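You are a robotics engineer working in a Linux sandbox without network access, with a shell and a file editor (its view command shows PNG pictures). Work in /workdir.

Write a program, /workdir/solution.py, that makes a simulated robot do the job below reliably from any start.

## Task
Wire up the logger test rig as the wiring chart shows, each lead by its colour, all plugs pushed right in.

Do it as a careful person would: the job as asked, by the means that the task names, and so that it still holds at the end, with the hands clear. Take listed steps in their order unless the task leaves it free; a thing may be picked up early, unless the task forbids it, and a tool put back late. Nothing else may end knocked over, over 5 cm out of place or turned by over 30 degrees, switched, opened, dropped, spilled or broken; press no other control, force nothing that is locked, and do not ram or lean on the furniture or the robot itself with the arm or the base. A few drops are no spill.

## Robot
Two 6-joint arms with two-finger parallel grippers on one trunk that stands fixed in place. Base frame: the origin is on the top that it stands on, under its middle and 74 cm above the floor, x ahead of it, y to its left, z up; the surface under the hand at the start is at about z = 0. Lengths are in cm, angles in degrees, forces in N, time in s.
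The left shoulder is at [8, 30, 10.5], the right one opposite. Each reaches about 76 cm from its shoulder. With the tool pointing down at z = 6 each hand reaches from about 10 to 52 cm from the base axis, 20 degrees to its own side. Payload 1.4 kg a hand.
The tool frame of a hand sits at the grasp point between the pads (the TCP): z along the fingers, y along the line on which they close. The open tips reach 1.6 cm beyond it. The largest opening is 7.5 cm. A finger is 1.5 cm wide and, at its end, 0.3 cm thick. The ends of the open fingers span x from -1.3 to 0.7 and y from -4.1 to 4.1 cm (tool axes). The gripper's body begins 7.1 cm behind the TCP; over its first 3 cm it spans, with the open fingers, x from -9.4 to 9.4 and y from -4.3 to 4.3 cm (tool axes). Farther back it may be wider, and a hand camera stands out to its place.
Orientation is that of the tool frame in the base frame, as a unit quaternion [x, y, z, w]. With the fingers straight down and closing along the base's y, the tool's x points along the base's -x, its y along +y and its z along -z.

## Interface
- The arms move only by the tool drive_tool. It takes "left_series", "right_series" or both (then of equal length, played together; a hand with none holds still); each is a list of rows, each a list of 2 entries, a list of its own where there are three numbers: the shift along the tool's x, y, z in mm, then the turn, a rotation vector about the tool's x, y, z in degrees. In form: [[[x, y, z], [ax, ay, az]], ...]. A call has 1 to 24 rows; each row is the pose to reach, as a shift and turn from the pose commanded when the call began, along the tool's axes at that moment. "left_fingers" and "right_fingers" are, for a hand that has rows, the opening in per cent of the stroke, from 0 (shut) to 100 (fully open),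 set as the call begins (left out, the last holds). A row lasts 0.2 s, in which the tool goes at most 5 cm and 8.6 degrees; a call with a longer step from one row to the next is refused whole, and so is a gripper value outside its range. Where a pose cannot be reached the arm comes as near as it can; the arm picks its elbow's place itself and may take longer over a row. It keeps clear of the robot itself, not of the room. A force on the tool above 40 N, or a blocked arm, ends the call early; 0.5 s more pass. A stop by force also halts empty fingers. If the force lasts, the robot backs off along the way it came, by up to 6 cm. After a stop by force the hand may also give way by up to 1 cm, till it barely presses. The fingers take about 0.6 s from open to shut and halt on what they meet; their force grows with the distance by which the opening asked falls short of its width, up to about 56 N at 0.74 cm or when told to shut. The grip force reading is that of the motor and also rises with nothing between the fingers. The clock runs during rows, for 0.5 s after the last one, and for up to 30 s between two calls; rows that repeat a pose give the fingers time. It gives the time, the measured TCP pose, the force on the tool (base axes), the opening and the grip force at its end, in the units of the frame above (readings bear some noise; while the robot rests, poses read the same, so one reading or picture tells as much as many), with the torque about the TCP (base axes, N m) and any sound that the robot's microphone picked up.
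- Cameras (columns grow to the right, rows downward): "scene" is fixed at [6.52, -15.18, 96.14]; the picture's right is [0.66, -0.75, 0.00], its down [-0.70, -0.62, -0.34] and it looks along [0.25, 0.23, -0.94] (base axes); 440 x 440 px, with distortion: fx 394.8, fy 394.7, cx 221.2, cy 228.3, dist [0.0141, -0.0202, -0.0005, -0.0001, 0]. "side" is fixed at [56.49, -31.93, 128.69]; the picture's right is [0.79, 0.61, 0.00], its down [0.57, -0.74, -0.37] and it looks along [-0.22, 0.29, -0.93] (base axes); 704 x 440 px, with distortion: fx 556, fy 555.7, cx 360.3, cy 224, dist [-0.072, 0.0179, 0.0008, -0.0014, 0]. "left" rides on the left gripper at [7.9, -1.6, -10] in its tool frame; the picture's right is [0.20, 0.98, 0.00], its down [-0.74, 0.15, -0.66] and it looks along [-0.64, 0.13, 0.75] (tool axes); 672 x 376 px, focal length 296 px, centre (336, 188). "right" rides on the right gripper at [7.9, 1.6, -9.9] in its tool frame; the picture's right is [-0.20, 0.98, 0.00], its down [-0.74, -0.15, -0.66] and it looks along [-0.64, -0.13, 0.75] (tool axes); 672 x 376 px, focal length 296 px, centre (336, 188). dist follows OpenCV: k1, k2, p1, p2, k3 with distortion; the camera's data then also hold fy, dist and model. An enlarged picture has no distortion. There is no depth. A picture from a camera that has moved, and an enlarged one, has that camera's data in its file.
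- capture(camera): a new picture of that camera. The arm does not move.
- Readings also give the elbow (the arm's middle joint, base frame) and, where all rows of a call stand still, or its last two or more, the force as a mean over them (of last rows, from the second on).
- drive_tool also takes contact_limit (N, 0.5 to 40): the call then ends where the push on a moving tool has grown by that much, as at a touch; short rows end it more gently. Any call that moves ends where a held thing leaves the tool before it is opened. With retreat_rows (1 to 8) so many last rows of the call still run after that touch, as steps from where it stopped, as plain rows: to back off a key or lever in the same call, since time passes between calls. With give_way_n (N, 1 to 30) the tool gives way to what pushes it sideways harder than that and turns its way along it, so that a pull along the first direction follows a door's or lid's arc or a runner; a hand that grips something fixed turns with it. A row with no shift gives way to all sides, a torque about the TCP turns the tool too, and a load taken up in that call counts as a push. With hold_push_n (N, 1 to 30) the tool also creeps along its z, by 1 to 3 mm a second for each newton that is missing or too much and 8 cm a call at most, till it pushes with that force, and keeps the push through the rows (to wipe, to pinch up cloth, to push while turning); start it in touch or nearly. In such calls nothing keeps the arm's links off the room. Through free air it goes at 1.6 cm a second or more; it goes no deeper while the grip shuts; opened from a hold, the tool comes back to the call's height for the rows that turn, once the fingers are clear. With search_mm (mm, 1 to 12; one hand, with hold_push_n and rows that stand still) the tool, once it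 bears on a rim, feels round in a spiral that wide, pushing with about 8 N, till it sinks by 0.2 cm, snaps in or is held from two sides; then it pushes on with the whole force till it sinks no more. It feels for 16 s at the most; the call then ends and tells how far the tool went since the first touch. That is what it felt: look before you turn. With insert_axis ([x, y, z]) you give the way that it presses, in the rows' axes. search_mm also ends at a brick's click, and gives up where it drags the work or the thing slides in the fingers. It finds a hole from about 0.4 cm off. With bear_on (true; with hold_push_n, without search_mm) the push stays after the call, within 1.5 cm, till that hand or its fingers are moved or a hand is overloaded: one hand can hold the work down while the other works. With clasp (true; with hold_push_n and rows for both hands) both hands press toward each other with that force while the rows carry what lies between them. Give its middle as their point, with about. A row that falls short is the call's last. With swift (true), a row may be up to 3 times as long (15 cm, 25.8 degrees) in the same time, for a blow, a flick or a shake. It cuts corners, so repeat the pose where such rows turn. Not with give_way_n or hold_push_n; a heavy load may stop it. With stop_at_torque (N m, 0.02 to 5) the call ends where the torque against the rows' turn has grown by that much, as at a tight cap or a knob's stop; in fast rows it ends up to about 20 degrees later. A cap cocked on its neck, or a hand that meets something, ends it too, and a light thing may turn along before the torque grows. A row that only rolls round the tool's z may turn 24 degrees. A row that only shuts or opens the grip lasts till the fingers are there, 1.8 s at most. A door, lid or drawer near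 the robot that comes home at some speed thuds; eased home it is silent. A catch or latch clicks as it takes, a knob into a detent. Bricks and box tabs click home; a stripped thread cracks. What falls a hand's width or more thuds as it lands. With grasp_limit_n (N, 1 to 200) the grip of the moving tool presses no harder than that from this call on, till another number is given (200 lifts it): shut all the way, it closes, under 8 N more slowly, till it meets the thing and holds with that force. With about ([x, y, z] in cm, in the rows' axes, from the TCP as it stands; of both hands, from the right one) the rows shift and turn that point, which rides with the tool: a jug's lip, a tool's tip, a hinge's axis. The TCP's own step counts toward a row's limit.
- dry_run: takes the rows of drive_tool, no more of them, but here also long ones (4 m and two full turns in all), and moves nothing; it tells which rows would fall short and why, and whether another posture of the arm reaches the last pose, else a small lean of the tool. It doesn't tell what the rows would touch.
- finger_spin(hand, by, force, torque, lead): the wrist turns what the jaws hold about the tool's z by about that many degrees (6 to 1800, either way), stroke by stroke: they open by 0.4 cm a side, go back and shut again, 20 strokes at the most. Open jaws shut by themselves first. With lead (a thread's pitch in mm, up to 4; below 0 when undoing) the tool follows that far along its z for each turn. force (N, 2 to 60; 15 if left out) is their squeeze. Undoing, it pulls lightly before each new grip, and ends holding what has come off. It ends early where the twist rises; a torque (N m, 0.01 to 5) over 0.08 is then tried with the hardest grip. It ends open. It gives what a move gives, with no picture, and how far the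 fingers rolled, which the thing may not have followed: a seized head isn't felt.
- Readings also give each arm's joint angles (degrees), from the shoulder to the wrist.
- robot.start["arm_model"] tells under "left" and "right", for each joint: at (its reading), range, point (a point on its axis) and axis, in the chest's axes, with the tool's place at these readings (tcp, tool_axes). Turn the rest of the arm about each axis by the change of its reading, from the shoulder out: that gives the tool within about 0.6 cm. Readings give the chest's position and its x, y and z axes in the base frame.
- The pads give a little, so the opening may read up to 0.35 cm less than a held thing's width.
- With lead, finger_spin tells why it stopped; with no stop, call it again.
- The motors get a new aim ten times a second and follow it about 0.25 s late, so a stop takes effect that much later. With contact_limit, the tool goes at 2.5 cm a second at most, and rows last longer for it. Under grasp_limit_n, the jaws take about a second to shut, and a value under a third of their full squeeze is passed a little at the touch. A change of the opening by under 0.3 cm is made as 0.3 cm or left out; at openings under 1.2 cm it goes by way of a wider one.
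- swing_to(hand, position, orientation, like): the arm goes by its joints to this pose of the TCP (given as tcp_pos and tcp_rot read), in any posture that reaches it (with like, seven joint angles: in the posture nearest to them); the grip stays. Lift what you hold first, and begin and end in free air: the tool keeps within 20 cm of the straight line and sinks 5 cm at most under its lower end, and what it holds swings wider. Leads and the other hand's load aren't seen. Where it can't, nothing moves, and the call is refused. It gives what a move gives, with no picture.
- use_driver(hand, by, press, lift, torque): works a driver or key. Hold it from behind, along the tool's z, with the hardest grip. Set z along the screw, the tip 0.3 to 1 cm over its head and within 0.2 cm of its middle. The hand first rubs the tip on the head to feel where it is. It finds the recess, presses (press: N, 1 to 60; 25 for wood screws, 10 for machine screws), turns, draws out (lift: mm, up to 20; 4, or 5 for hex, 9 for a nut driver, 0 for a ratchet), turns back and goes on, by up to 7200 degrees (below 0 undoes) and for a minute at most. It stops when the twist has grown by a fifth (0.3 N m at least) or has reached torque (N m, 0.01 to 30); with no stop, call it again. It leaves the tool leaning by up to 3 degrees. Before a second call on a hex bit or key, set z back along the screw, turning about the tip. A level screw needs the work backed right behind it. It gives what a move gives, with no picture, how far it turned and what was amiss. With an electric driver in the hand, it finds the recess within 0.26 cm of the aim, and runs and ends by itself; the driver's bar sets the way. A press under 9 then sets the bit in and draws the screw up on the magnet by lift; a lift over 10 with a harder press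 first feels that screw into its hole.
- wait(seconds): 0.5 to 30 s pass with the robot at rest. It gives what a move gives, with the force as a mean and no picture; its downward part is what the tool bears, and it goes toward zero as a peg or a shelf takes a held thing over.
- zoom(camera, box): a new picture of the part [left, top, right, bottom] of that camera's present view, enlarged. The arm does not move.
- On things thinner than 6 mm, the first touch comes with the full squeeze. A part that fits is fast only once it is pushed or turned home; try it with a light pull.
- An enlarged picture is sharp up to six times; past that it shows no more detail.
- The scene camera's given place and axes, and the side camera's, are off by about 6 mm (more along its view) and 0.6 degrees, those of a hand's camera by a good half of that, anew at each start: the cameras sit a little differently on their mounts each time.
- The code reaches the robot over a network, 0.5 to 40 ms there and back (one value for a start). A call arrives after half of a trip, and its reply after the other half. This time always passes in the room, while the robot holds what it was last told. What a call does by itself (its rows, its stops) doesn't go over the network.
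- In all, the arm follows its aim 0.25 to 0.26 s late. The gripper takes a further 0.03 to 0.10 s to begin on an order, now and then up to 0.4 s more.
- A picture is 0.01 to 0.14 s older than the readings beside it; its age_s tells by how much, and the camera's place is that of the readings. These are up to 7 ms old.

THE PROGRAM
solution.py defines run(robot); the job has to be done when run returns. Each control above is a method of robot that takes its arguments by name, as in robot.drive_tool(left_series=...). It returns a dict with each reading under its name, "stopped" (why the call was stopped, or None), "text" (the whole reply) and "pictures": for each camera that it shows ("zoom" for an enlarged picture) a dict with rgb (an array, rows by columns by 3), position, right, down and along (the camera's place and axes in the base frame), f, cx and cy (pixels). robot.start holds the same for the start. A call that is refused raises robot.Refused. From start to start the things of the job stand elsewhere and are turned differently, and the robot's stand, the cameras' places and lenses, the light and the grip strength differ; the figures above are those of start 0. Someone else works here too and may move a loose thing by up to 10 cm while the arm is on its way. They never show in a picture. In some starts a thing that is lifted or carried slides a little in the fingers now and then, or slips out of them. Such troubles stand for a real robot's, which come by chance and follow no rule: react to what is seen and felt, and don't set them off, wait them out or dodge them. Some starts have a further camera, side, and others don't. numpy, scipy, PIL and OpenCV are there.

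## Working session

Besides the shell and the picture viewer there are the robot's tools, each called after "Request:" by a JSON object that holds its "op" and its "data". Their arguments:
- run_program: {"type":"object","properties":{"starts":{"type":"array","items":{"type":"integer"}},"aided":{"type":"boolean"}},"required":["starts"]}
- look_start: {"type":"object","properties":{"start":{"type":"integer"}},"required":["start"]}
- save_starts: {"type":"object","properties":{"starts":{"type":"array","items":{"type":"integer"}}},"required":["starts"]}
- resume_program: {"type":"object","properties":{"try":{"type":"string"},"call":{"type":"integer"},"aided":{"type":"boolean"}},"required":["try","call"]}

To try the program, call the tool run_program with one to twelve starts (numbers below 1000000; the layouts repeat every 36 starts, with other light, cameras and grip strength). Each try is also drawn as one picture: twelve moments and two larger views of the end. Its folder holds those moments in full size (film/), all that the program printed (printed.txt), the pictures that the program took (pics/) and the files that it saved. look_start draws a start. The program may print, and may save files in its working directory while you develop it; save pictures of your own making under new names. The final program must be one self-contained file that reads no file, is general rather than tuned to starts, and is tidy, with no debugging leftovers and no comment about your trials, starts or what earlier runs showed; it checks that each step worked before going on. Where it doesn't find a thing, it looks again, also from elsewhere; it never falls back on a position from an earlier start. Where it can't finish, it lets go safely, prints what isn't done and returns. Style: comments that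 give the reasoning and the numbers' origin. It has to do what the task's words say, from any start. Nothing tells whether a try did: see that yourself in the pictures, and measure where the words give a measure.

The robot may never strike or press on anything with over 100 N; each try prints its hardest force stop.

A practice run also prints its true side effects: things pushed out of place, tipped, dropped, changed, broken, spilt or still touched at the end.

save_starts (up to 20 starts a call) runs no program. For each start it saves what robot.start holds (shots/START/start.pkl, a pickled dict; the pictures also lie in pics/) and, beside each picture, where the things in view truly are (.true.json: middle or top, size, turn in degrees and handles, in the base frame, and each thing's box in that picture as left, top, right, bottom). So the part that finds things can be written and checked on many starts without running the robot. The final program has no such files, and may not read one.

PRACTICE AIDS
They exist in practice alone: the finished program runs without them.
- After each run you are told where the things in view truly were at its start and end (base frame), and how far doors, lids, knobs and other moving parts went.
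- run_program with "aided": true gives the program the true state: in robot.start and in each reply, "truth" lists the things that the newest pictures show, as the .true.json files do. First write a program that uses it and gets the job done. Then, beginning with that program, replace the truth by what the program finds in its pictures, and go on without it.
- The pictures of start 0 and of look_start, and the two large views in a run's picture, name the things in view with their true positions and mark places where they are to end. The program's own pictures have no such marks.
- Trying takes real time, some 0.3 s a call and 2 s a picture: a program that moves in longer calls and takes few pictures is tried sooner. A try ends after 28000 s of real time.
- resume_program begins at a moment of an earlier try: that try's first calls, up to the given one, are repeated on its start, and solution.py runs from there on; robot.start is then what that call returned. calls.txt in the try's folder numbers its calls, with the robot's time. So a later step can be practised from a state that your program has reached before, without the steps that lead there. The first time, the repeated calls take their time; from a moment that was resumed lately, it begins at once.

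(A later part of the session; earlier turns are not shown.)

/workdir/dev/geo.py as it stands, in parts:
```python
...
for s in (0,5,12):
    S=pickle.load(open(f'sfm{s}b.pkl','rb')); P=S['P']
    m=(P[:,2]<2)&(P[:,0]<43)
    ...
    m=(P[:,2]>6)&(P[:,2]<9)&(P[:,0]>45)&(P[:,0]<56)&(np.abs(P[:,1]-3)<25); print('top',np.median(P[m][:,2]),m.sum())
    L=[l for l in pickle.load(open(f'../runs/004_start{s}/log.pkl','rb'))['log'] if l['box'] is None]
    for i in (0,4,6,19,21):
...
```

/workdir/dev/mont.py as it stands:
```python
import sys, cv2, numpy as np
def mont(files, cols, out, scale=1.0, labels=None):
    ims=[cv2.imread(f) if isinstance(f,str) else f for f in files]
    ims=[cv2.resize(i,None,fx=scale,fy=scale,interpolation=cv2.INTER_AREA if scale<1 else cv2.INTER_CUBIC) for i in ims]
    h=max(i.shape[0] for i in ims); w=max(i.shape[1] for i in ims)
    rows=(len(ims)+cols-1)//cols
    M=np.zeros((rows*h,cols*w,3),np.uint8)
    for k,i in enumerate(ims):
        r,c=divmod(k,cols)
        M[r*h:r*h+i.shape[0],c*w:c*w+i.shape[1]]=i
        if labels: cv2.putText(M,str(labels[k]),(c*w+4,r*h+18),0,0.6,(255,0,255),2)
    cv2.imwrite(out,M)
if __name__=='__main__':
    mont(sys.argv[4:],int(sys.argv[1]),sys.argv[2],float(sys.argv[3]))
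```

View /workdir/dev/v/a.png

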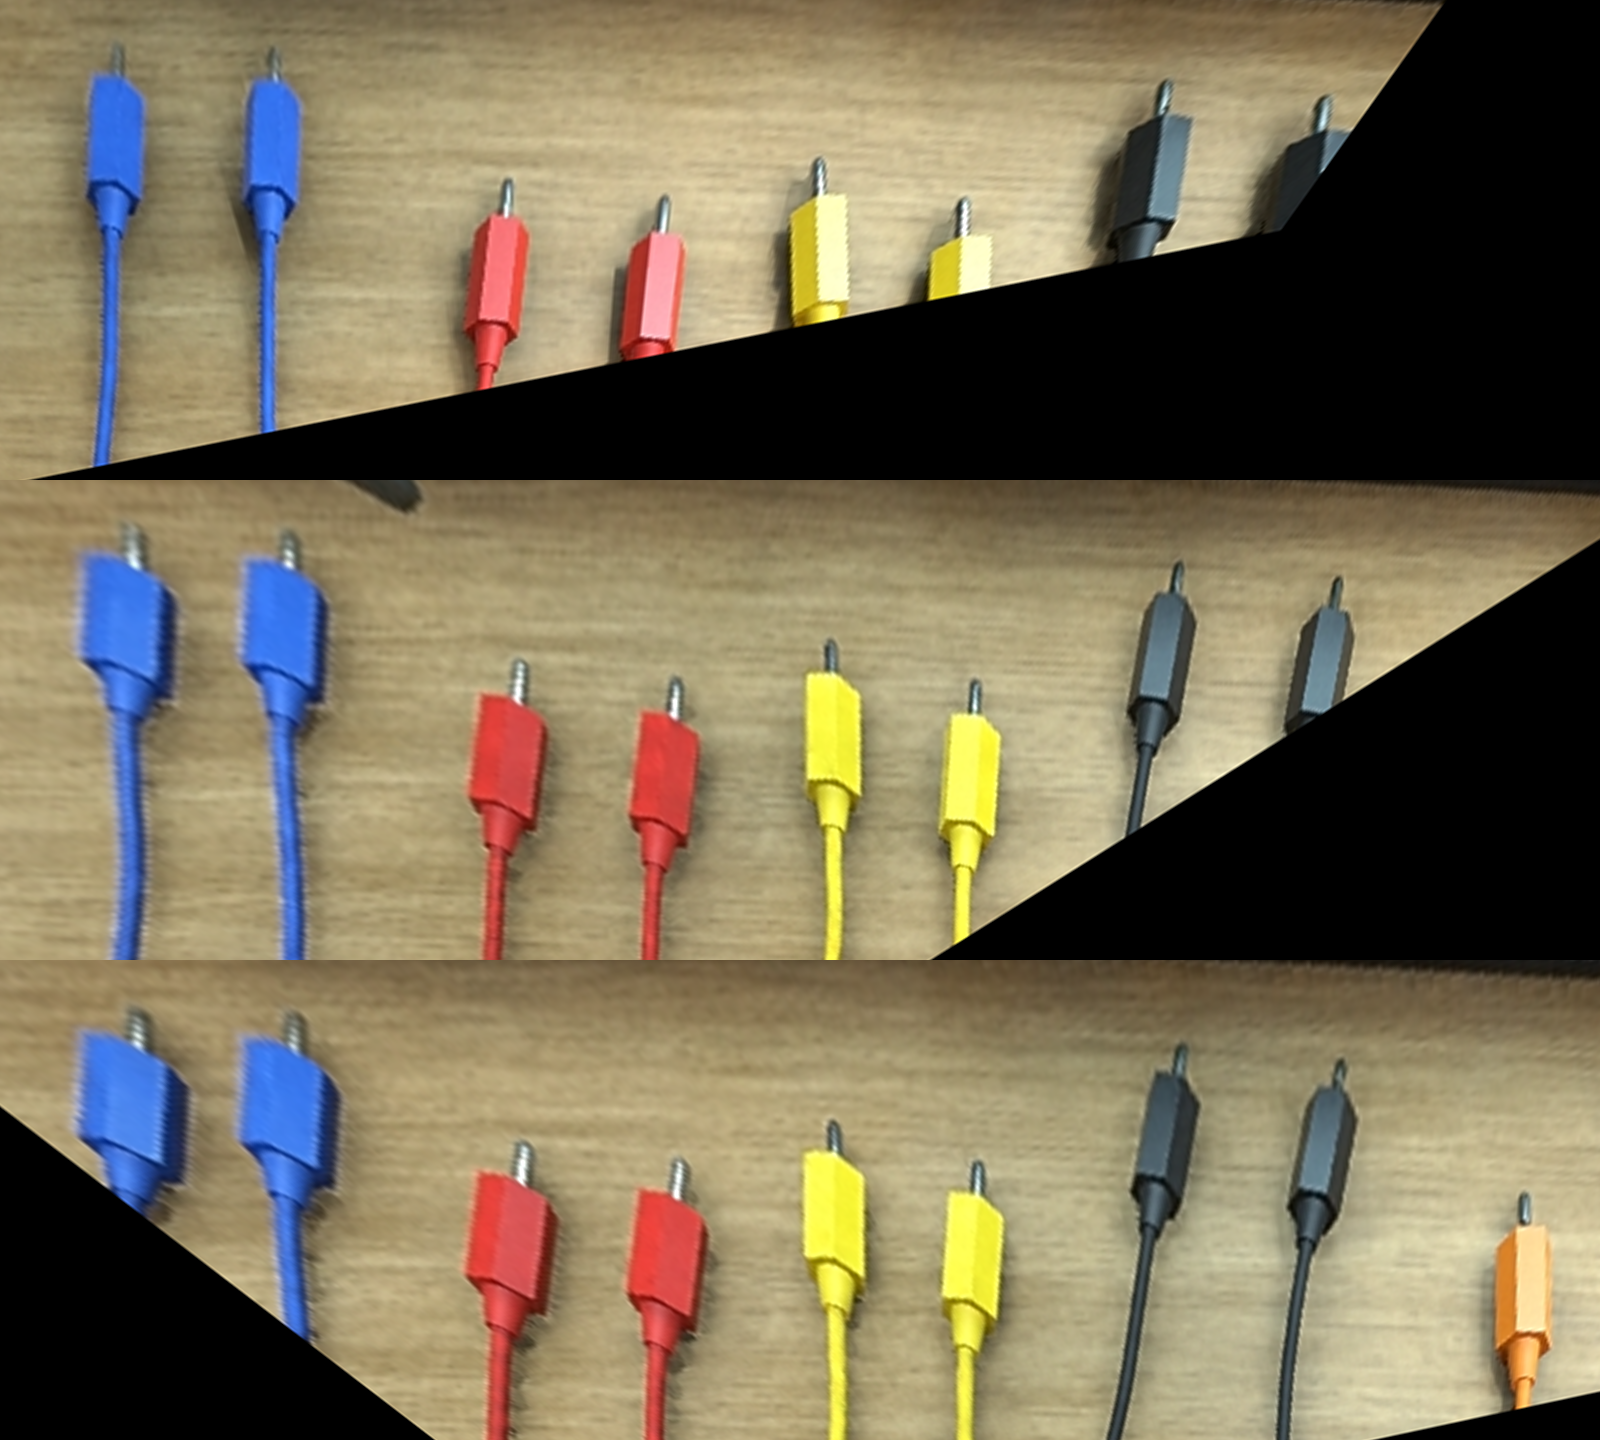

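```bash
cd /workdir/dev
cat > p1_base.py <<'E'
import itertools

import cv2
import numpy as np
from scipy import ndimage
from scipy.spatial.transform import Rotation

# ---------------------------------------------------------------------------------------------
# The things of the job. Lengths are in cm; the sizes were measured in hand-camera pictures.
# ---------------------------------------------------------------------------------------------

# Rig frame: x into the sockets, y to the left along the row, z up from the bench, with its origin
# under the logger's middle socket. Sockets are 3.4 apart within a unit and 5.8 across units.
SOCKETS = {
    'SUPPLY PWR': 28.6, 'SUPPLY GND': 25.2, 'SENSOR SDA': 19.4, 'SENSOR SCL': 16.0,
    'LOGGER PWR': 10.2, 'LOGGER GND': 6.8, 'LOGGER SDA': 3.4, 'LOGGER SCL': 0.0,
    'LOGGER TX': -3.4, 'LOGGER RX': -6.8, 'LOGGER PPS': -10.2,
    'RECEIVER TX': -16.0, 'RECEIVER RX': -19.4, 'RECEIVER PPS': -22.8}
SOCKET_Z = 4.4
SCREWS_Y = (21.3, 14.1, 12.1, -12.1, -14.1, -24.7)   # lower corners of the three dark fronts
SCREW_Z = 1.2
LANDMARKS = np.array([[0, y, SOCKET_Z] for y in SOCKETS.values()] + [[0, y, SCREW_Z] for y in SCREWS_Y])

# The wiring chart that stands behind the rig, line by line.
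CHART = {
    'red': ('SUPPLY PWR', 'LOGGER PWR'),
    'black': ('SUPPLY GND', 'LOGGER GND'),
    'blue': ('SENSOR SDA', 'LOGGER SDA'),
    'yellow': ('SENSOR SCL', 'LOGGER SCL'),
    'green': ('LOGGER TX', 'RECEIVER RX'),
    'orange': ('LOGGER RX', 'RECEIVER TX'),
    'white': ('LOGGER PPS', 'RECEIVER PPS')}

HANDS = ('left', 'right')


# ---------------------------------------------------------------------------------------------
# Geometry. Poses are 4 x 4 matrices.
# ---------------------------------------------------------------------------------------------

def rot(vector):
    """Rotation matrix of a rotation vector in degrees."""
    return cv2.Rodrigues(np.radians(np.asarray(vector, float)))[0]


def rotvec(matrix):
    return Rotation.from_matrix(matrix).as_rotvec(degrees=True)


def pose(position=(0, 0, 0), rotation=np.eye(3)):
    T = np.eye(4)
    T[:3, :3], T[:3, 3] = rotation, position
    return T


def inv(T):
    return pose(-T[:3, :3].T @ T[:3, 3], T[:3, :3].T)


def apply(T, points):
    return np.asarray(points, float) @ T[:3, :3].T + T[:3, 3]


def shifted(T, by):
    return pose(T[:3, 3] + by, T[:3, :3])


def heading(T):
    """Direction of a frame's x axis seen from above, in degrees."""
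    return np.degrees(np.arctan2(T[1, 0], T[0, 0]))


def wrap(angle):
    return (angle + 180) % 360 - 180


def tool_axes(yaw, tilt):
    """Fingers down, closing across the heading `yaw`, their tips leaning ahead by `tilt`."""
    return rot([0, 0, yaw]) @ rot([0, -tilt, 0]) @ np.diag([-1.0, 1.0, -1.0])


class View:
    """One hand-camera picture, with the arm's state and the best estimate of where it was taken."""

    def __init__(self, picture, arm):
        self.rgb = np.ascontiguousarray(picture['rgb'])
        self.arm, self.joints, self.opening = arm, arm.joints, arm.opening
        self.f = picture['f']
        # The given centre counts from the picture's corner, arrays count from its first pixel's middle.
        self.centre = np.array([picture['cx'], picture['cy']]) - 0.5
        axes = np.stack([picture['right'], picture['down'], picture['along']], axis=1)
        self.read = pose(picture['position'], Rotation.from_matrix(axes).as_matrix())
        self.T = arm.true_camera(self)

    def project(self, points, T=None):
        local = apply(inv(self.T if T is None else T), points)
        return local[..., :2] / np.maximum(local[..., 2:], 0.5) * self.f + self.centre

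    def inside(self, pixels, margin=0):
        size = np.array(self.rgb.shape[1::-1])
        return ((pixels >= margin) & (pixels <= size - 1 - margin)).all(axis=-1)

    def flatten(self, image, origin, across, down, size):
        """The picture as it would look printed on the plane origin + column * across + row * down."""
        K = np.array([[self.f, 0, self.centre[0]], [0, self.f, self.centre[1]], [0, 0, 1]])
        H = K @ self.T[:3, :3].T @ np.stack([across, down, origin - self.T[:3, 3]], axis=1)
        flat = cv2.warpPerspective(image, H, size, flags=cv2.INTER_LINEAR | cv2.WARP_INVERSE_MAP)
        columns, rows = np.meshgrid(np.arange(size[0]), np.arange(size[1]))
        flat[H[2, 0] * columns + H[2, 1] * rows + H[2, 2] < 1] = 0      # behind the camera
        return flat
E
cat > p2_arm.py <<'E'


# ---------------------------------------------------------------------------------------------
# The arms
# ---------------------------------------------------------------------------------------------

class Arm:
    """Kinematics and motion of one arm, in true poses rather than in those that the motors read.

    The two differ by a constant offset in each joint, a little sag under gravity and the way the
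    camera sits on its mount; `errors` holds these and is fitted by Calibration.
    """
    JOINTS = [0, 1, 3, 4, 5, 6]     # the readings list seven joints, of which the third is fixed
    # errors: joint offsets (degrees), camera turn (degrees) and shift (cm), sag of joints 2 and 3
    # (degrees per N m). The spreads follow the robot's data sheet.
    ERRORS_USUAL = np.r_[np.zeros(12), 0.04, 0.07]
    ERRORS_SPREAD = np.r_[np.full(6, 2.0), np.full(3, 0.3), np.full(3, 0.2), 0.02, 0.03]

    def __init__(self, robot, name):
        self.robot, self.name = robot, name
        self.side = 1 if name == 'left' else -1
        model, chest = robot.start['arm_model'][name], np.array(robot.start['chest position'])
        self.zero = np.array(model['at'])[self.JOINTS]
        self.limits = np.array(model['range'])[self.JOINTS]
        self.points = np.array(model['point'])[self.JOINTS] + chest
        axes = np.array(model['axis'])[self.JOINTS]
        self.axes = axes / np.linalg.norm(axes, axis=1, keepdims=True)
        tool = Rotation.from_matrix(np.array(model['tool_axes']).T).as_matrix()
        self.tool_at_zero = pose(np.array(model['tcp']) + chest, tool)
        self.errors = self.ERRORS_USUAL.copy()
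        self.take(robot.start)
        self.mount = inv(self.read) @ View(robot.start['pictures'][name], self).read

    def take(self, reply):
        name = self.name
        self.reply = reply
        self.read = pose(reply[name + '_tcp_pos'], Rotation.from_quat(reply[name + '_tcp_rot']).as_matrix())
        self.joints = np.array(reply[name + '_joint angles'])[self.JOINTS]
        self.opening = reply[name + '_width']
        self.force = np.array(reply[name + '_force'])

    def chain(self, joints):
        """The tool's pose, and each joint's axis and a point on it."""
        T, axes, points = np.eye(4), [], []
        for axis, point, angle in zip(self.axes, self.points, joints - self.zero):
            axes.append(T[:3, :3] @ axis)
            points.append(T[:3, :3] @ point + T[:3, 3])
            R = rot(axis * angle)
            T = T @ pose(point - R @ point, R)
        return T @ self.tool_at_zero, np.array(axes), np.array(points)

    def solve(self, T, joints=None):
        """Joint angles for a tool pose and what they miss it by (cm; a radian counts as 20 cm)."""
        joints = (self.zero if joints is None else joints).copy()
        for _ in range(40):
            now, axes, points = self.chain(joints)
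            miss = np.r_[T[:3, 3] - now[:3, 3], 20 * np.radians(rotvec(T[:3, :3] @ now[:3, :3].T))]
            if np.linalg.norm(miss) < 0.005:
                break
            J = np.hstack([np.cross(axes, now[:3, 3] - points), 20 * axes]).T
            step = np.degrees(np.linalg.solve(J.T @ J + 0.5 * np.eye(6), J.T @ miss))
            moved = np.clip(joints + step * min(1, 25 / np.abs(step).max()), *self.limits.T)
            if np.abs(moved - joints).max() < 0.005:
                break
            joints = moved
        return joints, np.linalg.norm(miss)

    def correction(self, joints, errors=None):
        """The motion that takes the hand from where it is read to where it is."""
        errors = self.errors if errors is None else errors
        read, axes, points = self.chain(joints)
        # Rough masses (kg) of upper arm, forearm and hand; only their ratio matters, the sag is fitted.
        loads = [((points[1] + points[2]) / 2, 1.2), ((points[2] + points[3]) / 2, 1.0), (points[4], 1.55)]
        offsets = errors[:6].copy()
        for joint in (1, 2):
            lever = sum(mass * (middle - points[joint]) for middle, mass in loads[joint - 1:]) / 100
            offsets[joint] += errors[11 + joint] * 9.81 * (axes[joint, 1] * lever[0] - axes[joint, 0] * lever[1])
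        return self.chain(joints + offsets)[0] @ inv(read)

    def true_camera(self, view, errors=None):
        errors = self.errors if errors is None else errors
        return self.correction(view.joints, errors) @ view.read @ pose(errors[9:12], rot(errors[6:9]))

    @property
    def tool(self):
        return self.correction(self.joints) @ self.read

    def to_read(self, T):
        """What the readings will say when the tool truly is at T, the joint angles and the miss."""
        joints = self.joints
        for _ in range(2):
            aim = inv(self.correction(joints)) @ T
            joints, miss = self.solve(aim, joints)
        return inv(self.correction(joints)) @ T, joints, miss

    def look(self, box=None):
        if box is None:
            return View(self.robot.capture(camera=self.name)['pictures'][self.name], self)
        return View(self.robot.zoom(camera=self.name, box=[int(v) for v in box])['pictures']['zoom'], self)

    def drive(self, rows, opening=None, **options):
        if opening is not None:
            options[self.name + '_fingers'] = float(np.clip(opening / 7.5 * 100, 0, 100))
        self.take(self.robot.drive_tool(**{self.name + '_series': rows}, **options))
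        return self.reply['stopped']

    def move(self, *targets, step=3.0, opening=None, **options):
        """Goes through the true poses in straight lines, `step` cm and 7 degrees a row at most."""
        path = [self.read]
        for target in targets:
            start, end = path[-1], self.to_read(target)[0]
            shift, turn = end[:3, 3] - start[:3, 3], rotvec(end[:3, :3] @ start[:3, :3].T)
            count = int(max(np.linalg.norm(shift) / step, np.linalg.norm(turn) / 7)) + 1
            path += [pose(start[:3, 3] + shift * k / count, rot(turn * k / count) @ start[:3, :3])
                     for k in range(1, count + 1)]
        path.append(path[-1])
        for first in range(0, len(path) - 1, 24):       # 24 rows fit in a call
            local = [inv(path[first]) @ T for T in path[first + 1:first + 25]]
            rows = [[(10 * T[:3, 3]).tolist(), rotvec(T[:3, :3]).tolist()] for T in local]
            if self.drive(rows, opening, **options):
                return False
        return True
E
cat > p3_rig.py <<'E'


# ---------------------------------------------------------------------------------------------
# Finding the rig, and the arms' errors with it
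# ---------------------------------------------------------------------------------------------

FRONT_SCALE = 16        # px per cm at which the rig's front is searched


def ring_pattern(levels, radius, blur):
    """A round pattern whose brightness is given as (out to this radius, level) pairs."""
    half = int(radius * FRONT_SCALE)
    fine = (np.arange(-4 * half - 2, 4 * half + 2) + 0.5) / (4 * FRONT_SCALE)
    distance = np.hypot(*np.meshgrid(fine, fine))
    pattern = np.select([distance < reach for reach, _ in levels], [level for _, level in levels])
    pattern = cv2.resize(pattern.astype(np.float32), (2 * half + 1,) * 2, interpolation=cv2.INTER_AREA)
    return cv2.GaussianBlur(pattern, (0, 0), blur * FRONT_SCALE)


def socket_pattern(on_white, blur, size=1.0):
    """A black disc of radius 0.78 with a bright rim, and a bright ring round the 0.22 hole."""
    levels = [(0.22, 0.1), (0.30, 0.6), (0.78, 0.0), (0.87, 0.8), (9, 0.9 if on_white else 0.2)]
    return ring_pattern([(reach * size, level) for reach, level in levels], 1.15 * size, blur)


def front_picture(view, rig, top, bottom):
    """Grey picture of the plane of the rig's front, and the base-frame point of a pixel in it."""
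    origin = apply(rig, [0, 45, top])
    across, down = -rig[:3, 1] / FRONT_SCALE, -rig[:3, 2] / FRONT_SCALE
    grey = cv2.cvtColor(view.rgb, cv2.COLOR_RGB2GRAY).astype(np.float32)
    # Smoothed to the search's own scale, so that thin rings do not fall between its pixels.
    nearest = abs(apply(inv(rig), view.T[:3, 3])[0]) + 3
    grey = cv2.GaussianBlur(grey, (0, 0), max(0.3, 0.4 * view.f / nearest / FRONT_SCALE))
    flat = view.flatten(grey, origin, across, down, (90 * FRONT_SCALE, int((top - bottom) * FRONT_SCALE)))
    return flat, lambda column, row: origin + column * across + row * down


def peak(scores, row, column):
    """Place of a maximum to a fraction of a pixel, from a parabola through its neighbours."""
    def vertex(a, b, c):
        return 0.5 * (a - c) / min(a - 2 * b + c, -1e-6)
    return column + vertex(*scores[row, column - 1:column + 2]), row + vertex(*scores[row - 1:row + 2, column])


def socket_candidates(view):
    """Pixels that look like sockets on an upright front somewhere ahead of the robot."""
    reach = view.T[0, 3] + 25       # any plane will do: a wrong one only changes the sockets' size
    flat, place = front_picture(view, pose([reach, view.T[1, 3], 0]), 16, -10)
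    best = np.zeros(flat.shape, np.float32)
    for size, on_white in itertools.product((0.65, 0.75, 0.87, 1.0, 1.15, 1.32, 1.52), (False, True)):
        pattern = socket_pattern(on_white, 0.06, size)
        half = len(pattern) // 2
        scores = cv2.matchTemplate(flat, pattern, cv2.TM_CCOEFF_NORMED)
        best = np.maximum(best, np.pad(scores, half))
    rows, columns = np.nonzero((best == ndimage.maximum_filter(best, 21)) & (best > 0.6))
    pixels = view.project(np.array([place(c, r) for r, c in zip(rows, columns)]).reshape(-1, 3))
    return pixels[view.inside(pixels, 5)]


def match_row(view):
    """Names the sockets in a picture by their uneven spacing; gives [(index, pixel)].

    Rays through sockets, cut at the sockets' height, give the row as seen from above, but for a
    scale and a turn that come of the camera's unknown error.
    """
    pixels = socket_candidates(view)
    rays = np.c_[(pixels - view.centre) / view.f, np.ones(len(pixels))] @ view.T[:3, :3].T
    keep = rays[:, 2] < -0.1
    pixels, rays = pixels[keep], rays[keep]
    spots = (view.T[:3, 3] + rays * ((SOCKET_Z - view.T[2, 3]) / rays[:, 2:])) @ [1, 1j, 0]
    row = LANDMARKS[:len(SOCKETS), 1]
    ranked = {}
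    for a, b in itertools.permutations(range(len(spots)), 2):
        span = spots[a] - spots[b]
        if abs(span) < 8 or abs(np.angle(span / 1j, deg=True)) > 30:
            continue
        along = (spots - spots[b]) / span
        on_line = np.flatnonzero(np.abs(along.imag) * abs(span) < 0.5)
        for i, j in itertools.combinations(range(len(row)), 2):
            if len(on_line) >= 6 and 0.75 < abs(span) / (row[i] - row[j]) < 1.3:
                gaps = np.abs((row[j] + along[on_line].real * (row[i] - row[j]))[:, None] - row)
                hits = {int(gap.argmin()): k for k, gap in zip(on_line, gaps) if gap.min() < 0.45}
                ranked[tuple(sorted(hits.items()))] = len(hits)
    if not ranked:
        return []
    best = max(ranked, key=ranked.get)
    rivals = [count for hits, count in ranked.items() if len(set(hits) & set(best)) < 2]
    if len(best) < 7 or len(best) <= max(rivals, default=0):
        return []
    return [(index, pixels[k]) for index, k in best]


def find_landmarks(view, rig, within):
    """Sockets and screws no farther than `within` from where they are expected: [(index, pixel)]."""
    top = SOCKET_Z + 3.5
    flat, place = front_picture(view, rig, top, SCREW_Z - 3.5)
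    found = []
    for index, mark in enumerate(LANDMARKS):
        point = apply(rig, mark)
        ray = point - view.T[:3, 3]
        distance = np.linalg.norm(ray)
        facing = ray @ rig[:3, 0] / distance
        if facing < 0.45 or not view.inside(view.project(point), 1.2 * view.f / distance):
            continue
        blur = max(0.04, 0.6 * distance / view.f)       # the lens spreads a point over about a pixel
        if index < len(SOCKETS):
            pattern, least = socket_pattern(index < 2, blur), 0.72
        else:
            pattern, least = ring_pattern([(0.24, 1.0), (9, 0.0)], 0.45, blur), 0.8
        half = len(pattern) // 2
        reach = half + int(within * FRONT_SCALE) + 1
        column, row = round((45 - mark[1]) * FRONT_SCALE), round((top - mark[2]) * FRONT_SCALE)
        scores = cv2.matchTemplate(flat[row - reach:row + reach + 1, column - reach:column + reach + 1],
                                   pattern, cv2.TM_CCOEFF_NORMED)
        r, c = np.unravel_index(scores.argmax(), scores.shape)
        if scores[r, c] > least and 0 < min(r, c) and max(r, c) < len(scores) - 1:
            c, r = peak(scores, r, c)
            found.append((index, view.project(place(column - reach + half + c, row - reach + half + r))))
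    return found


class Calibration:
    """Fits the rig's place and both arms' errors to every sighting of the rig's landmarks."""
    # Play in the joints leaves each picture off by this much (degrees), mostly at the base joint.
    PLAY = np.array([0.15, 0.04, 0.04, 0.05, 0.05, 0.05])

    def __init__(self, arms):
        self.arms = arms
        self.place = None       # x, y and heading of the rig
        self.sightings = []

    @property
    def rig(self):
        return self.rig_at(self.place)

    @staticmethod
    def rig_at(place):
        return pose([place[0], place[1], 0], rot([0, 0, place[2]]))

    def residuals(self, view, found, place, errors):
        marks = apply(self.rig_at(place), LANDMARKS[[index for index, _ in found]])
        return (view.project(marks, view.arm.true_camera(view, errors)) - [pixel for _, pixel in found]).ravel()

    def linearise(self, view, found):
        """Residuals, and their slopes by the rig's place and by the errors of the view's arm."""
        values = np.r_[self.place, view.arm.errors]
        base = self.residuals(view, found, values[:3], values[3:])
        nudged = values + 1e-3 * np.eye(len(values))
        slopes = np.array([self.residuals(view, found, v[:3], v[3:]) - base for v in nudged]).T / 1e-3
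        return base, slopes

    def weights(self, view, found, base, slopes, noise):
        """Inverse covariance of a view's residuals: pixel noise plus play, outliers counting less."""
        play = slopes[:, 3:9] * self.PLAY
        spread = np.full(len(base), max(noise, 0.015 * view.f / 15))
        for _ in range(3):
            W = np.linalg.inv(np.diag(spread ** 2) + play @ play.T)
            own = np.linalg.norm((spread ** 2 * (W @ base)).reshape(-1, 2), axis=1).repeat(2)
            spread = np.maximum(spread, own / 2)
        return W

    def fit(self, rounds=1, noise=0.3):
        for _ in range(rounds):
            size = len(Arm.ERRORS_USUAL)
            prior = np.r_[np.full(3, 1e-4), np.tile(Arm.ERRORS_SPREAD ** -2, 2)]
            H = np.diag(prior)
            g = prior * np.r_[np.zeros(3), np.concatenate([arm.errors - Arm.ERRORS_USUAL for arm in self.arms])]
            for view, found in self.sightings:
                base, slopes = self.linearise(view, found)
                W = self.weights(view, found, base, slopes, noise)
                own = np.r_[0:3, 3 + size * self.arms.index(view.arm) + np.arange(size)]
                H[np.ix_(own, own)] += slopes.T @ W @ slopes
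                g[own] += slopes.T @ W @ base
            step = -np.linalg.solve(H, g)
            self.place = self.place + step[:3]
            for arm, change in zip(self.arms, step[3:].reshape(2, size)):
                arm.errors = arm.errors + change
        for view, _ in self.sightings:
            view.T = view.arm.true_camera(view)

    def start_with(self, view):
        """The first sight of the rig by an arm, which needs no guess of where it is."""
        found = match_row(view)
        if not found:
            return False
        if self.place is None:
            self.place = np.r_[view.T[:2, 3] + [25, 0], 0]
        self.sightings.append((view, found))
        self.fit(3, noise=100)
        self.fit(3, noise=2)
        self.sightings.pop()
        return self.add(view, 0.8)

    def add(self, view, within):
        found = find_landmarks(view, self.rig, within)
        if len(found) < 3:
            return False
        self.sightings.append((view, found))
        self.fit(1, noise=3)
        self.fit(2)
        return True
E
cat > t_cal.py <<'E'
import pickle,sys,time,types
exec(''.join(open(f).read() for f in('p1_base.py','p2_arm.py','p3_rig.py')))
np.set_printoptions(precision=2,suppress=True,linewidth=170)
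from mont import mont
def load(s):
    D=pickle.load(open(f'../runs/004_start{s}/log.pkl','rb'))
    rb=types.SimpleNamespace(start=pickle.load(open(f'../shots/{s}/start.pkl','rb')))
    arms=[Arm(rb,h) for h in HANDS]; V=[]
    for l in D['log']:
        a=arms[HANDS.index(l['hand'])]; a.take(l['read']); V.append(View(l['pic'],a)); V[-1].truth=l['truth']
    return arms,V
if __name__=='__main__':
  for s in (0,5,12):
    arms,V=load(s); C=Calibration(arms); t=time.time()
    print([len(match_row(v)) for v in V if v.f<300][:15],time.time()-t)
    for i in (12,32): print(C.start_with(V[i]),C.place,len(C.sightings[-1][1]))
    for i,v in enumerate(V):
        if i in(12,32): continue
        v.T=v.arm.true_camera(v); f=find_landmarks(v,C.rig,1.2)
        e=C.residuals(v,f,C.place,v.arm.errors) if f else np.zeros(1)
        print(len(f),'%.1f'%np.sqrt(np.mean(e**2)),end=' | ')
        C.add(v,1.2)
    print(C.place,time.time()-t)
    for a in arms: print(a.errors)
    print([round(float(np.sqrt(np.mean(C.residuals(v,f,C.place,v.arm.errors)**2))),1) for v,f in C.sightings])
    pickle.dump(dict(place=C.place,errors=[a.errors for a in arms],sight=[(V.index(v),f) for v,f in C.sightings]),open(f'cal{s}.pkl','wb'))
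E
python3 t_cal.py
```

```text
[0, 10, 8, 0, 8, 7, 9, 0, 0, 10, 0, 0, 0, 0, 8] 4.265256404876709
True [46.05  2.33 -0.29] 19
True [45.79  1.77 -0.05] 18
9 2.1 | 13 0.9 | 11 1.4 | 9 2.0 | 3 3.6 | 11 1.6 | 12 1.5 | 1 3.2 | 16 1.4 | 12 1.1 | 14 0.9 | 1 2.4 | 11 1.1 | 10 0.8 | 8 0.9 | 3 2.2 | 9 1.0 | 2 2.4 | 14 0.8 | 6 6.8 | 9 0.8 | 8 2.4 | 9 1.6 | 2 2.6 | 10 3.2 | 9 2.6 | 2 2.9 | 13 1.0 | 16 2.3 | 13 1.2 | 0 0.0 | 15 1.2 | 8 0.5 | 7 1.6 | 1 2.7 | 5 1.3 | 1 2.5 | 12 0.5 | [44.97  0.66 -3.11] 11.56407880783081
[ 1.48 -0.32 -0.05 -3.15 -0.79 -0.17  0.12  0.13  0.14 -0.05  0.12 -0.02  0.07  0.07]
[-1.17 -0.17 -0.04  1.14  2.12  3.34 -0.16 -0.12 -0.31  0.42 -0.31 -0.78  0.05  0.07]
[1.4, 1.7, 0.9, 0.6, 0.7, 1.3, 3.2, 1.4, 1.3, 1.1, 1.1, 1.2, 0.6, 0.4, 0.7, 1.6, 0.8, 0.5, 1.1, 0.4, 0.8, 1.1, 1.6, 1.6, 1.0, 1.6, 1.3, 0.9, 0.7, 1.3, 1.1, 0.5]
[0, 0, 0, 0, 0, 0, 9, 9, 0, 13, 0, 0, 0, 0, 7] 4.198534727096558
True [48.59 -7.41  2.55] 18
True [46.86 -8.94  0.01] 19
6 3.2 | 10 1.0 | 9 1.2 | 9 1.7 | 1 2.9 | 8 1.0 | 9 1.4 | 4 2.4 | 14 1.5 | 17 1.0 | 13 1.0 | 1 1.4 | 11 1.5 | 7 1.3 | 8 1.4 | 1 2.6 | 5 0.8 | 0 0.0 | 10 0.7 | 9 5.2 | 14 0.7 | 8 1.2 | 8 1.0 | 0 0.0 | 10 0.9 | 12 1.1 | 0 0.0 | 16 1.4 | 11 0.7 | 12 0.7 | 2 2.0 | 14 1.6 | 9 1.3 | 8 1.3 | 2 2.7 | 9 0.9 | 2 1.9 | 13 0.6 | [ 46.14 -10.56  -2.89] 11.02936840057373
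[ 2.29 -0.1  -0.26 -2.8  -0.07 -2.46 -0.12 -0.05  0.11 -0.11  0.1  -0.05  0.06  0.07]
[-2.28 -0.48  0.6   1.72 -0.06  2.02 -0.23 -0.22 -0.12 -0.   -0.09  0.25  0.07  0.07]
[1.6, 1.7, 1.3, 0.5, 0.6, 1.3, 1.2, 1.1, 2.4, 1.1, 1.1, 1.2, 1.0, 1.1, 1.2, 0.8, 0.5, 1.4, 0.6, 0.9, 0.8, 0.8, 0.8, 1.3, 0.7, 0.7, 1.5, 1.1, 1.1, 0.6, 0.5]
[0, 10, 7, 0, 9, 9, 0, 7, 0, 12, 0, 7, 0, 0, 0] 3.852890729904175
True [44.58 12.58 -0.26] 20
True [44.55 12.44  0.85] 15
10 5.6 | 16 1.3 | 13 1.0 | 11 1.7 | 0 0.0 | 14 2.1 | 16 1.6 | 1 3.2 | 19 1.3 | 10 1.4 | 13 0.6 | 2 1.2 | 12 1.5 | 13 1.1 | 12 1.1 | 1 2.5 | 8 0.6 | 3 1.6 | 14 0.4 | 3 1.0 | 7 1.1 | 6 2.4 | 7 1.9 | 1 2.6 | 7 2.6 | 8 2.0 | 3 3.5 | 11 1.3 | 15 1.9 | 10 1.2 | 2 1.4 | 15 0.8 | 5 0.7 | 5 2.2 | 0 0.0 | 3 1.7 | 0 0.0 | 9 0.5 | [43.58 13.14  1.28] 11.028976917266846
[-0.07 -0.63  0.55  0.59  3.19  1.41 -0.36  0.05  0.05 -0.09  0.02 -0.    0.05  0.07]
[ 0.85 -0.25  0.02 -0.84 -0.39  1.99 -0.04 -0.04 -0.26  0.4  -0.03 -0.58  0.03  0.07]
[1.6, 1.8, 1.3, 0.9, 0.7, 1.3, 1.4, 1.3, 1.2, 0.9, 0.7, 1.2, 1.1, 0.9, 0.5, 1.5, 0.3, 0.8, 0.5, 0.8, 1.2, 1.9, 1.1, 2.6, 1.2, 1.6, 1.3, 0.5, 0.8, 1.8, 1.5, 0.4]
```

```bash
cd /workdir/dev; cat > t_geo.py <<'E'
from t_cal import *
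from scipy.optimize import least_squares
for s in (0,5,12):
    arms,V=load(s); c=pickle.load(open(f'cal{s}.pkl','rb'))
    for a,e in zip(arms,c['errors']): a.errors=e
    S=pickle.load(open(f'sfm{s}b.pkl','rb')); idx=[i for i,v in enumerate(V) if v.f<300]
    obs={}
    for i,f in c['sight']:
        if i in idx:
            k=idx.index(i)
            for j,p in f: obs.setdefault(j,[]).append((V[i],pose(S['t'][k],S['R'][k]),p))
    X=[];E=[]
    for j in range(20):
        r=least_squares(lambda x:np.concatenate([v.project(x,T)-p for v,T,p in obs[j]]),apply(Calibration.rig_at(c['place']),LANDMARKS[j]),loss='soft_l1',f_scale=0.3)
        X.append(r.x);E.append(np.median(np.abs(r.fun)))
    X=np.array(X); y=X[0]-X[13]; y/=np.linalg.norm(y); z=np.array([0,0,1.]); z-=y*(y@z); z/=np.linalg.norm(z); x=np.cross(y,z)
    print(((X-X[7])@np.stack([x,y,z],1)).T); print(np.array(E), X[7])
E
python3 t_geo.py
```

```text
[[ -0.01   0.     0.     0.     0.     0.     0.     0.     0.    -0.    -0.    -0.    -0.01  -0.01  -0.09  -0.07  -0.08  -0.09  -0.09  -0.04]
 [ 28.59  25.21  19.41  16.01  10.22   6.82   3.41   0.    -3.4   -6.81 -10.21 -16.02 -19.42 -22.83  21.32  14.11  12.11 -12.1  -14.11 -24.72]
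 [  0.    -0.    -0.    -0.     0.     0.    -0.     0.    -0.     0.     0.     0.     0.     0.    -3.2   -3.19  -3.2   -3.19  -3.2   -3.23]]
[0.07 0.06 0.05 0.05 0.06 0.06 0.04 0.03 0.04 0.04 0.05 0.04 0.05 0.05 0.11 0.14 0.09 0.12 0.13 0.15] [44.9   0.59  3.76]
[[  0.     0.02   0.     0.    -0.     0.     0.     0.     0.    -0.    -0.    -0.     0.     0.    -0.1   -0.09  -0.1   -0.07  -0.1   -0.12]
 [ 28.61  25.22  19.42  16.01  10.23   6.82   3.41   0.    -3.41  -6.81 -10.22 -16.02 -19.43 -22.84  21.32  14.11  12.11 -12.12 -14.12 -24.69]
 [ -0.    -0.01  -0.    -0.     0.     0.     0.     0.    -0.    -0.    -0.     0.    -0.    -0.    -3.19  -3.19  -3.19  -3.2   -3.2   -3.18]]
[0.05 0.05 0.04 0.04 0.05 0.05 0.05 0.04 0.07 0.09 0.09 0.1  0.08 0.07 0.09 0.11 0.12 0.12 0.09 0.11] [ 46.17 -10.49   3.68]
[[  0.02   0.    -0.01  -0.01  -0.01  -0.     0.     0.    -0.    -0.     0.01   0.01   0.02   0.02  -0.09  -0.1   -0.09  -0.08  -0.08  -0.02]
 [ 28.71  25.27  19.44  16.04  10.23   6.82   3.41   0.    -3.41  -6.81 -10.22 -16.02 -19.43 -22.83  21.35  14.13  12.13 -12.11 -14.12 -24.72]
 [ -0.01  -0.     0.01   0.01   0.     0.01   0.     0.     0.    -0.    -0.    -0.    -0.01  -0.01  -3.19  -3.19  -3.19  -3.19  -3.19  -3.22]]
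[0.07 0.06 0.05 0.05 0.05 0.03 0.05 0.04 0.05 0.04 0.04 0.04 0.04 0.04 0.19 0.12 0.1  0.12 0.12 0.13] [43.7  12.76  3.79]
```

```bash
cd /workdir/dev; python3 - <<'E'
import pickle,numpy as np
from scipy.optimize import least_squares
for s,zc in ((0,[44.9,0.59,3.76]),(5,[46.17,-10.49,3.68]),(12,[43.7,12.76,3.79])):
    P=pickle.load(open(f'sfm{s}b.pkl','rb'))['P']; Q=P[(P[:,2]<-0.3)&(P[:,0]<50)]
    r=least_squares(lambda x:x[0]+x[1]*(Q[:,0]-zc[0])+x[2]*(Q[:,1]-zc[1])-Q[:,2],[-.7,0,0],loss='cauchy',f_scale=0.04)
    print(zc[2]-r.x[0],np.degrees(r.x[1:]),np.median(np.abs(r.fun)))
E
python3 - <<'E'
import re
s=open('p1_base.py').read()
s=s.replace("[[0, y, SCREW_Z] for y in SCREWS_Y]","[[-0.09, y, SCREW_Z] for y in SCREWS_Y]")
open('p1_base.py','w').write(s)
E
cat > rec.py <<'E'


# ---- development only: records every call
class _Rec:
    def __init__(s, robot):
        s._r, s.start, s.Refused, s.log = robot, robot.start, robot.Refused, []
    def __getattr__(s, name):
        def call(**kw):
            try:
                r = getattr(s._r, name)(**kw)
            except s.Refused as e:
                s.log.append((name, kw, 'refused: %s' % e)); raise
            s.log.append((name, kw, r))
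            return r
        return call
_run = run
def run(robot):
    import pickle, gzip, traceback
    rec = _Rec(robot)
    globals()['_REC'] = rec
    try:
        _run(rec)
    except Exception:
        traceback.print_exc(); print(traceback.format_exc()[-1500:])
    finally:
        pickle.dump(dict(start=robot.start, log=rec.log, notes=globals().get('_NOTES')), open('log.pkl', 'wb'))
E
cat > x1.py <<'E'


np.set_printoptions(precision=2,suppress=True,linewidth=170)
_NOTES=[]
def settle(arm,T,n=3,**kw):
    out=[]
    for k in range(n):
        arm.move(T,**kw); e=arm.tool[:3,3]-T[:3,3]; out.append(np.r_[e*10,rotvec(arm.tool[:3,:3]@T[:3,:3].T)])
    print('settle',' | '.join(str(o[:3].round(1)) for o in out),out[-1][3:],'F',arm.force)
def run(robot):
    arms=[Arm(robot,h) for h in HANDS]; C=Calibration(arms); L=arms[0]
    L.move(pose([34,26,14],tool_axes(0,20)),pose([30,6,20],tool_axes(0,25))); print(C.start_with(L.look()))
    for p,yaw,t in (([33,10,8],-20,30),([33,20,7],10,30),([34,28,13],0,15)):
        L.move(pose(p,tool_axes(yaw,t))); print(C.add(L.look(),1.5),C.place)
    plugs=[t for t in robot.start['truth'] if t['name']=='red patch plug']
    GRIP=np.array([-0.1,0,1.0])
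    for n,name in enumerate(CHART['red']):
        r=robot.capture(camera='left'); plugs=[t for t in r['truth'] if t['name']=='red patch plug' and t['centre'][2]<2]
        pl=plugs[0]; yaw=pl['yaw']+90; print(pl)
        c=np.array(pl['centre'])+rot([0,0,yaw])@[-0.2,0,0]
        R=tool_axes(yaw,30); G=pose(c-R@GRIP,R)
        L.move(shifted(G,[0,0,7]),opening=3.0); C.add(L.look(),1.0)
        settle(L,shifted(G,[0,0,2]),2); L.look([252,90,420,184])
        settle(L,G,3,step=1); L.look([252,90,420,184])
        L.move(L.tool,opening=0); L.move(L.tool); print('width',L.opening,L.reply['left_gripper_force'],L.force); L.look([252,90,420,184])
        L.move(shifted(G,[0,0,5])); L.look([252,90,420,184]); L.look()
        R=tool_axes(C.place[2],30); ax=C.rig[:3,0]
        S=pose(apply(C.rig,[-1.3,SOCKETS[name],SOCKET_Z])-R@GRIP,R)
        L.move(shifted(S,-4*ax+[0,0,1]),shifted(S,-2.2*ax)); C.add(L.look(),1.0)
        S=pose(apply(C.rig,[-1.3,SOCKETS[name],SOCKET_Z])-R@GRIP,R)
        settle(L,shifted(S,-2.0*ax),3); L.look([224,80,448,206]); L.look([280,110,392,173])
        a=(L.tool[:3,:3].T@ax).tolist()
        L.drive([[[0,0,0],[0,0,0]]]*4,hold_push_n=20,search_mm=5,insert_axis=a); print(L.reply['text'].split('right_tcp')[0].split('left_elbow')[1],L.reply['stopped'],L.reply['text'].split('chest axes')[1][55:],L.reply['time_s'])
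        print('in rig',apply(inv(C.rig),apply(L.tool,GRIP))-[0,SOCKETS[name],SOCKET_Z],L.force); L.look([224,80,448,206])
        L.move(L.tool,opening=2.6); L.look([224,80,448,206])
        L.move(shifted(L.tool,[-2,0,5])); L.look(); 
    robot.zoom(camera='scene',box=[110,90,290,270])
E
cat > build.sh <<'E'
#!/bin/bash
cd /workdir/dev; cat "$@" > ../solution.py
E
chmod +x build.sh; ./build.sh p1_base.py p2_arm.py p3_rig.py x1.py rec.py
```

```text
4.606207773723744 [-0.98421385 -0.0395011 ] 0.04212482735463452
4.60227117252096 [-1.2377561   0.04834057] 0.042925338721195416
4.547182774415508 [-0.98441864  0.06823226] 0.05466378166928654
```

Request:
{"op": "run_program", "data": {"starts": [0], "aided": true}}

```text
start 0: the program ran to its end; ended at 81 s after 67 calls; force stops 0; side effects: none; picture: runs/005_start0/film.png
truly, at the start (base frame, cm): red patch lead middle [26.1, 23.4, 0.3]; red patch plug middle [36.5, 24.6, 0.6], turned -95.0 degrees; red patch plug middle [36.2, 20.6, 0.6], turned -95.0 degrees; black patch lead middle [29.1, 7.3, 0.3]; black patch plug middle [39.5, 8.0, 0.6], turned -98.0 degrees; black patch plug middle [39.3, 4.0, 0.6], turned -99.0 degrees; blue patch lead middle [29.3, 32.4, 0.3]; blue patch plug middle [39.7, 34.4, 0.6], turned -90.0 degrees; blue patch plug middle [39.7, 30.4, 0.6], turned -90.0 degrees; yellow patch lead middle [26.5, 15.0, 0.3]; yellow patch plug middle [37.2, 16.4, 0.6], turned -87.0 degrees; yellow patch plug middle [36.3, 12.9, 0.6], turned -92.0 degrees; green patch lead middle [26.7, -19.4, 0.3]; green patch plug middle [37.2, -20.2, 0.6], turned -105.0 degrees; green patch plug middle [36.1, -24.1, 0.6], turned -105.0 degrees; orange patch lead middle [25.7, -3.8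, 0.3]
truly, at the end (base frame, cm): red patch lead middle [31.3, 13.6, 1.8]; red patch plug middle [41.9, 12.8, 0.8], turned -106.0 degrees; red patch plug middle [39.4, 19.5, 0.7], turned -62.0 degrees; black patch lead middle [29.1, 7.3, 0.3]; black patch plug middle [39.5, 8.0, 0.6], turned -98.0 degrees; black patch plug middle [39.3, 4.0, 0.6], turned -99.0 degrees; blue patch lead middle [32.2, 22.0, 0.6]; blue patch plug middle [39.8, 34.0, 0.6], turned -38.0 degrees; blue patch plug middle [40.1, 10.5, 0.7], turned -137.0 degrees; yellow patch lead middle [26.5, 15.0, 0.3]; yellow patch plug middle [37.2, 16.4, 0.6], turned -88.0 degrees; yellow patch plug middle [36.3, 12.7, 0.6], turned -93.0 degrees; green patch lead middle [26.7, -19.4, 0.3]; green patch plug middle [37.2, -20.2, 0.6], turned -105.0 degrees; green patch plug middle [36.1, -24.1, 0.6], turned -105.0 degrees; orange patch lead middle [25.7, -3.8, 0.3]
True
True [44.78  1.02 -4.4 ]
True [45.39  0.98 -2.87]
True [45.7   1.58 -1.79]
{'name': 'red patch plug', 'centre': [36.5, 24.6, 0.6], 'size': [1.4, 1.2, 4.9], 'yaw': -95.0, 'tilt': 90, 'foot_top_z': [0.0, 1.2]}
settle [ 1.4 -0.7  3.4] | [-0.5  0.  -1.9] [0.19 0.22 0.34] F [0.9 0.  1.8]
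settle [-0.2  0.2  1.4] | [-0.2 -0.1  0.2] | [-0.5 -0.2 -0.6] [-0.22  0.    0.1 ] F [-0.6 -0.8  0.6]
width 1.22 55.8 [-1.9 -0.9  1.2]
settle [-3.1  0.4 -0.7] | [-2.8  0.3 -0.6] | [-2.   0.4 -0.4] [-0.13  0.66  0.08] F [-2.8  0.6  0.7]
: [14.0, 30.22, 36.2]
 stopped in row 4 (left hand): it sank and bears again, or is held from two sides; the commanded pose is now the measured one topped in row 4 (left hand): it sank and bears again, or is held from two sides; the commanded pose is now the measured one 32.1
in rig [-3.44 -0.05  0.04] [0.4 0.  1.7]
{'name': 'red patch plug', 'centre': [42.8, 31.0, 0.6], 'size': [1.4, 1.2, 4.9], 'yaw': -101.0, 'tilt': 90, 'foot_top_z': [0.0, 1.2]}
settle [1.9 0.6 5.1] | [0.2 0.2 0.2] [-0.23 -0.2  -0.18] F [ 0.4 -1.6 -0.2]
settle [ 1.7 -0.3  2.5] | [ 1.6 -0.8  0. ] | [ 0.9 -0.3 -0.7] [ 0.07 -0.13  0.03] F [-0.8  0.   1.5]
width 1.36 56.4 [ 0. -1.  5.]
settle [-2.3  1.   0.5] | [-2.1  0.6 -1.5] | [-2.   0.6 -1.5] [0.1  0.66 0.05] F [-1.8  1.   0.6]
: [19.82, 23.1, 33.2]
 None  78.3
in rig [-1.33 -0.22  1.23] [-9.3  0.8  2.4]
```

```bash
cd /workdir/dev; cat > show.py <<'E'
import pickle,sys,cv2,numpy as np
from mont import mont
def pics(run):
    D=pickle.load(open(f'../runs/{run}/log.pkl','rb')); out=[]
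    for i,(n,kw,r) in enumerate(D['log']):
        if isinstance(r,dict):
            for c,p in r.get('pictures',{}).items(): out.append((i+1,p))
    return out
if __name__=='__main__':
    P=pics(sys.argv[1]); cols=int(sys.argv[2]); sc=float(sys.argv[3])
    if len(sys.argv)>4:
        a=sys.argv[4]
        if ':' in a: lo,hi=map(int,a.split(':')); P=[p for p in P if lo<=p[0]<=hi]
        else: w=set(map(int,a.split(','))); P=[p for p in P if p[0] in w]
    print([p[0] for p in P])
    mont([p[1]['rgb'][...,::-1].copy() for p in P],cols,'v/a.png',sc,[p[0] for p in P])
E
python3 show.py 005_start0 3 0.8 9:70
```

```text
[9, 11, 14, 18, 21, 23, 24, 26, 30, 31, 33, 35, 37, 38, 40, 43, 47, 50, 52, 53, 55, 59, 60, 62, 64, 66, 67]
```

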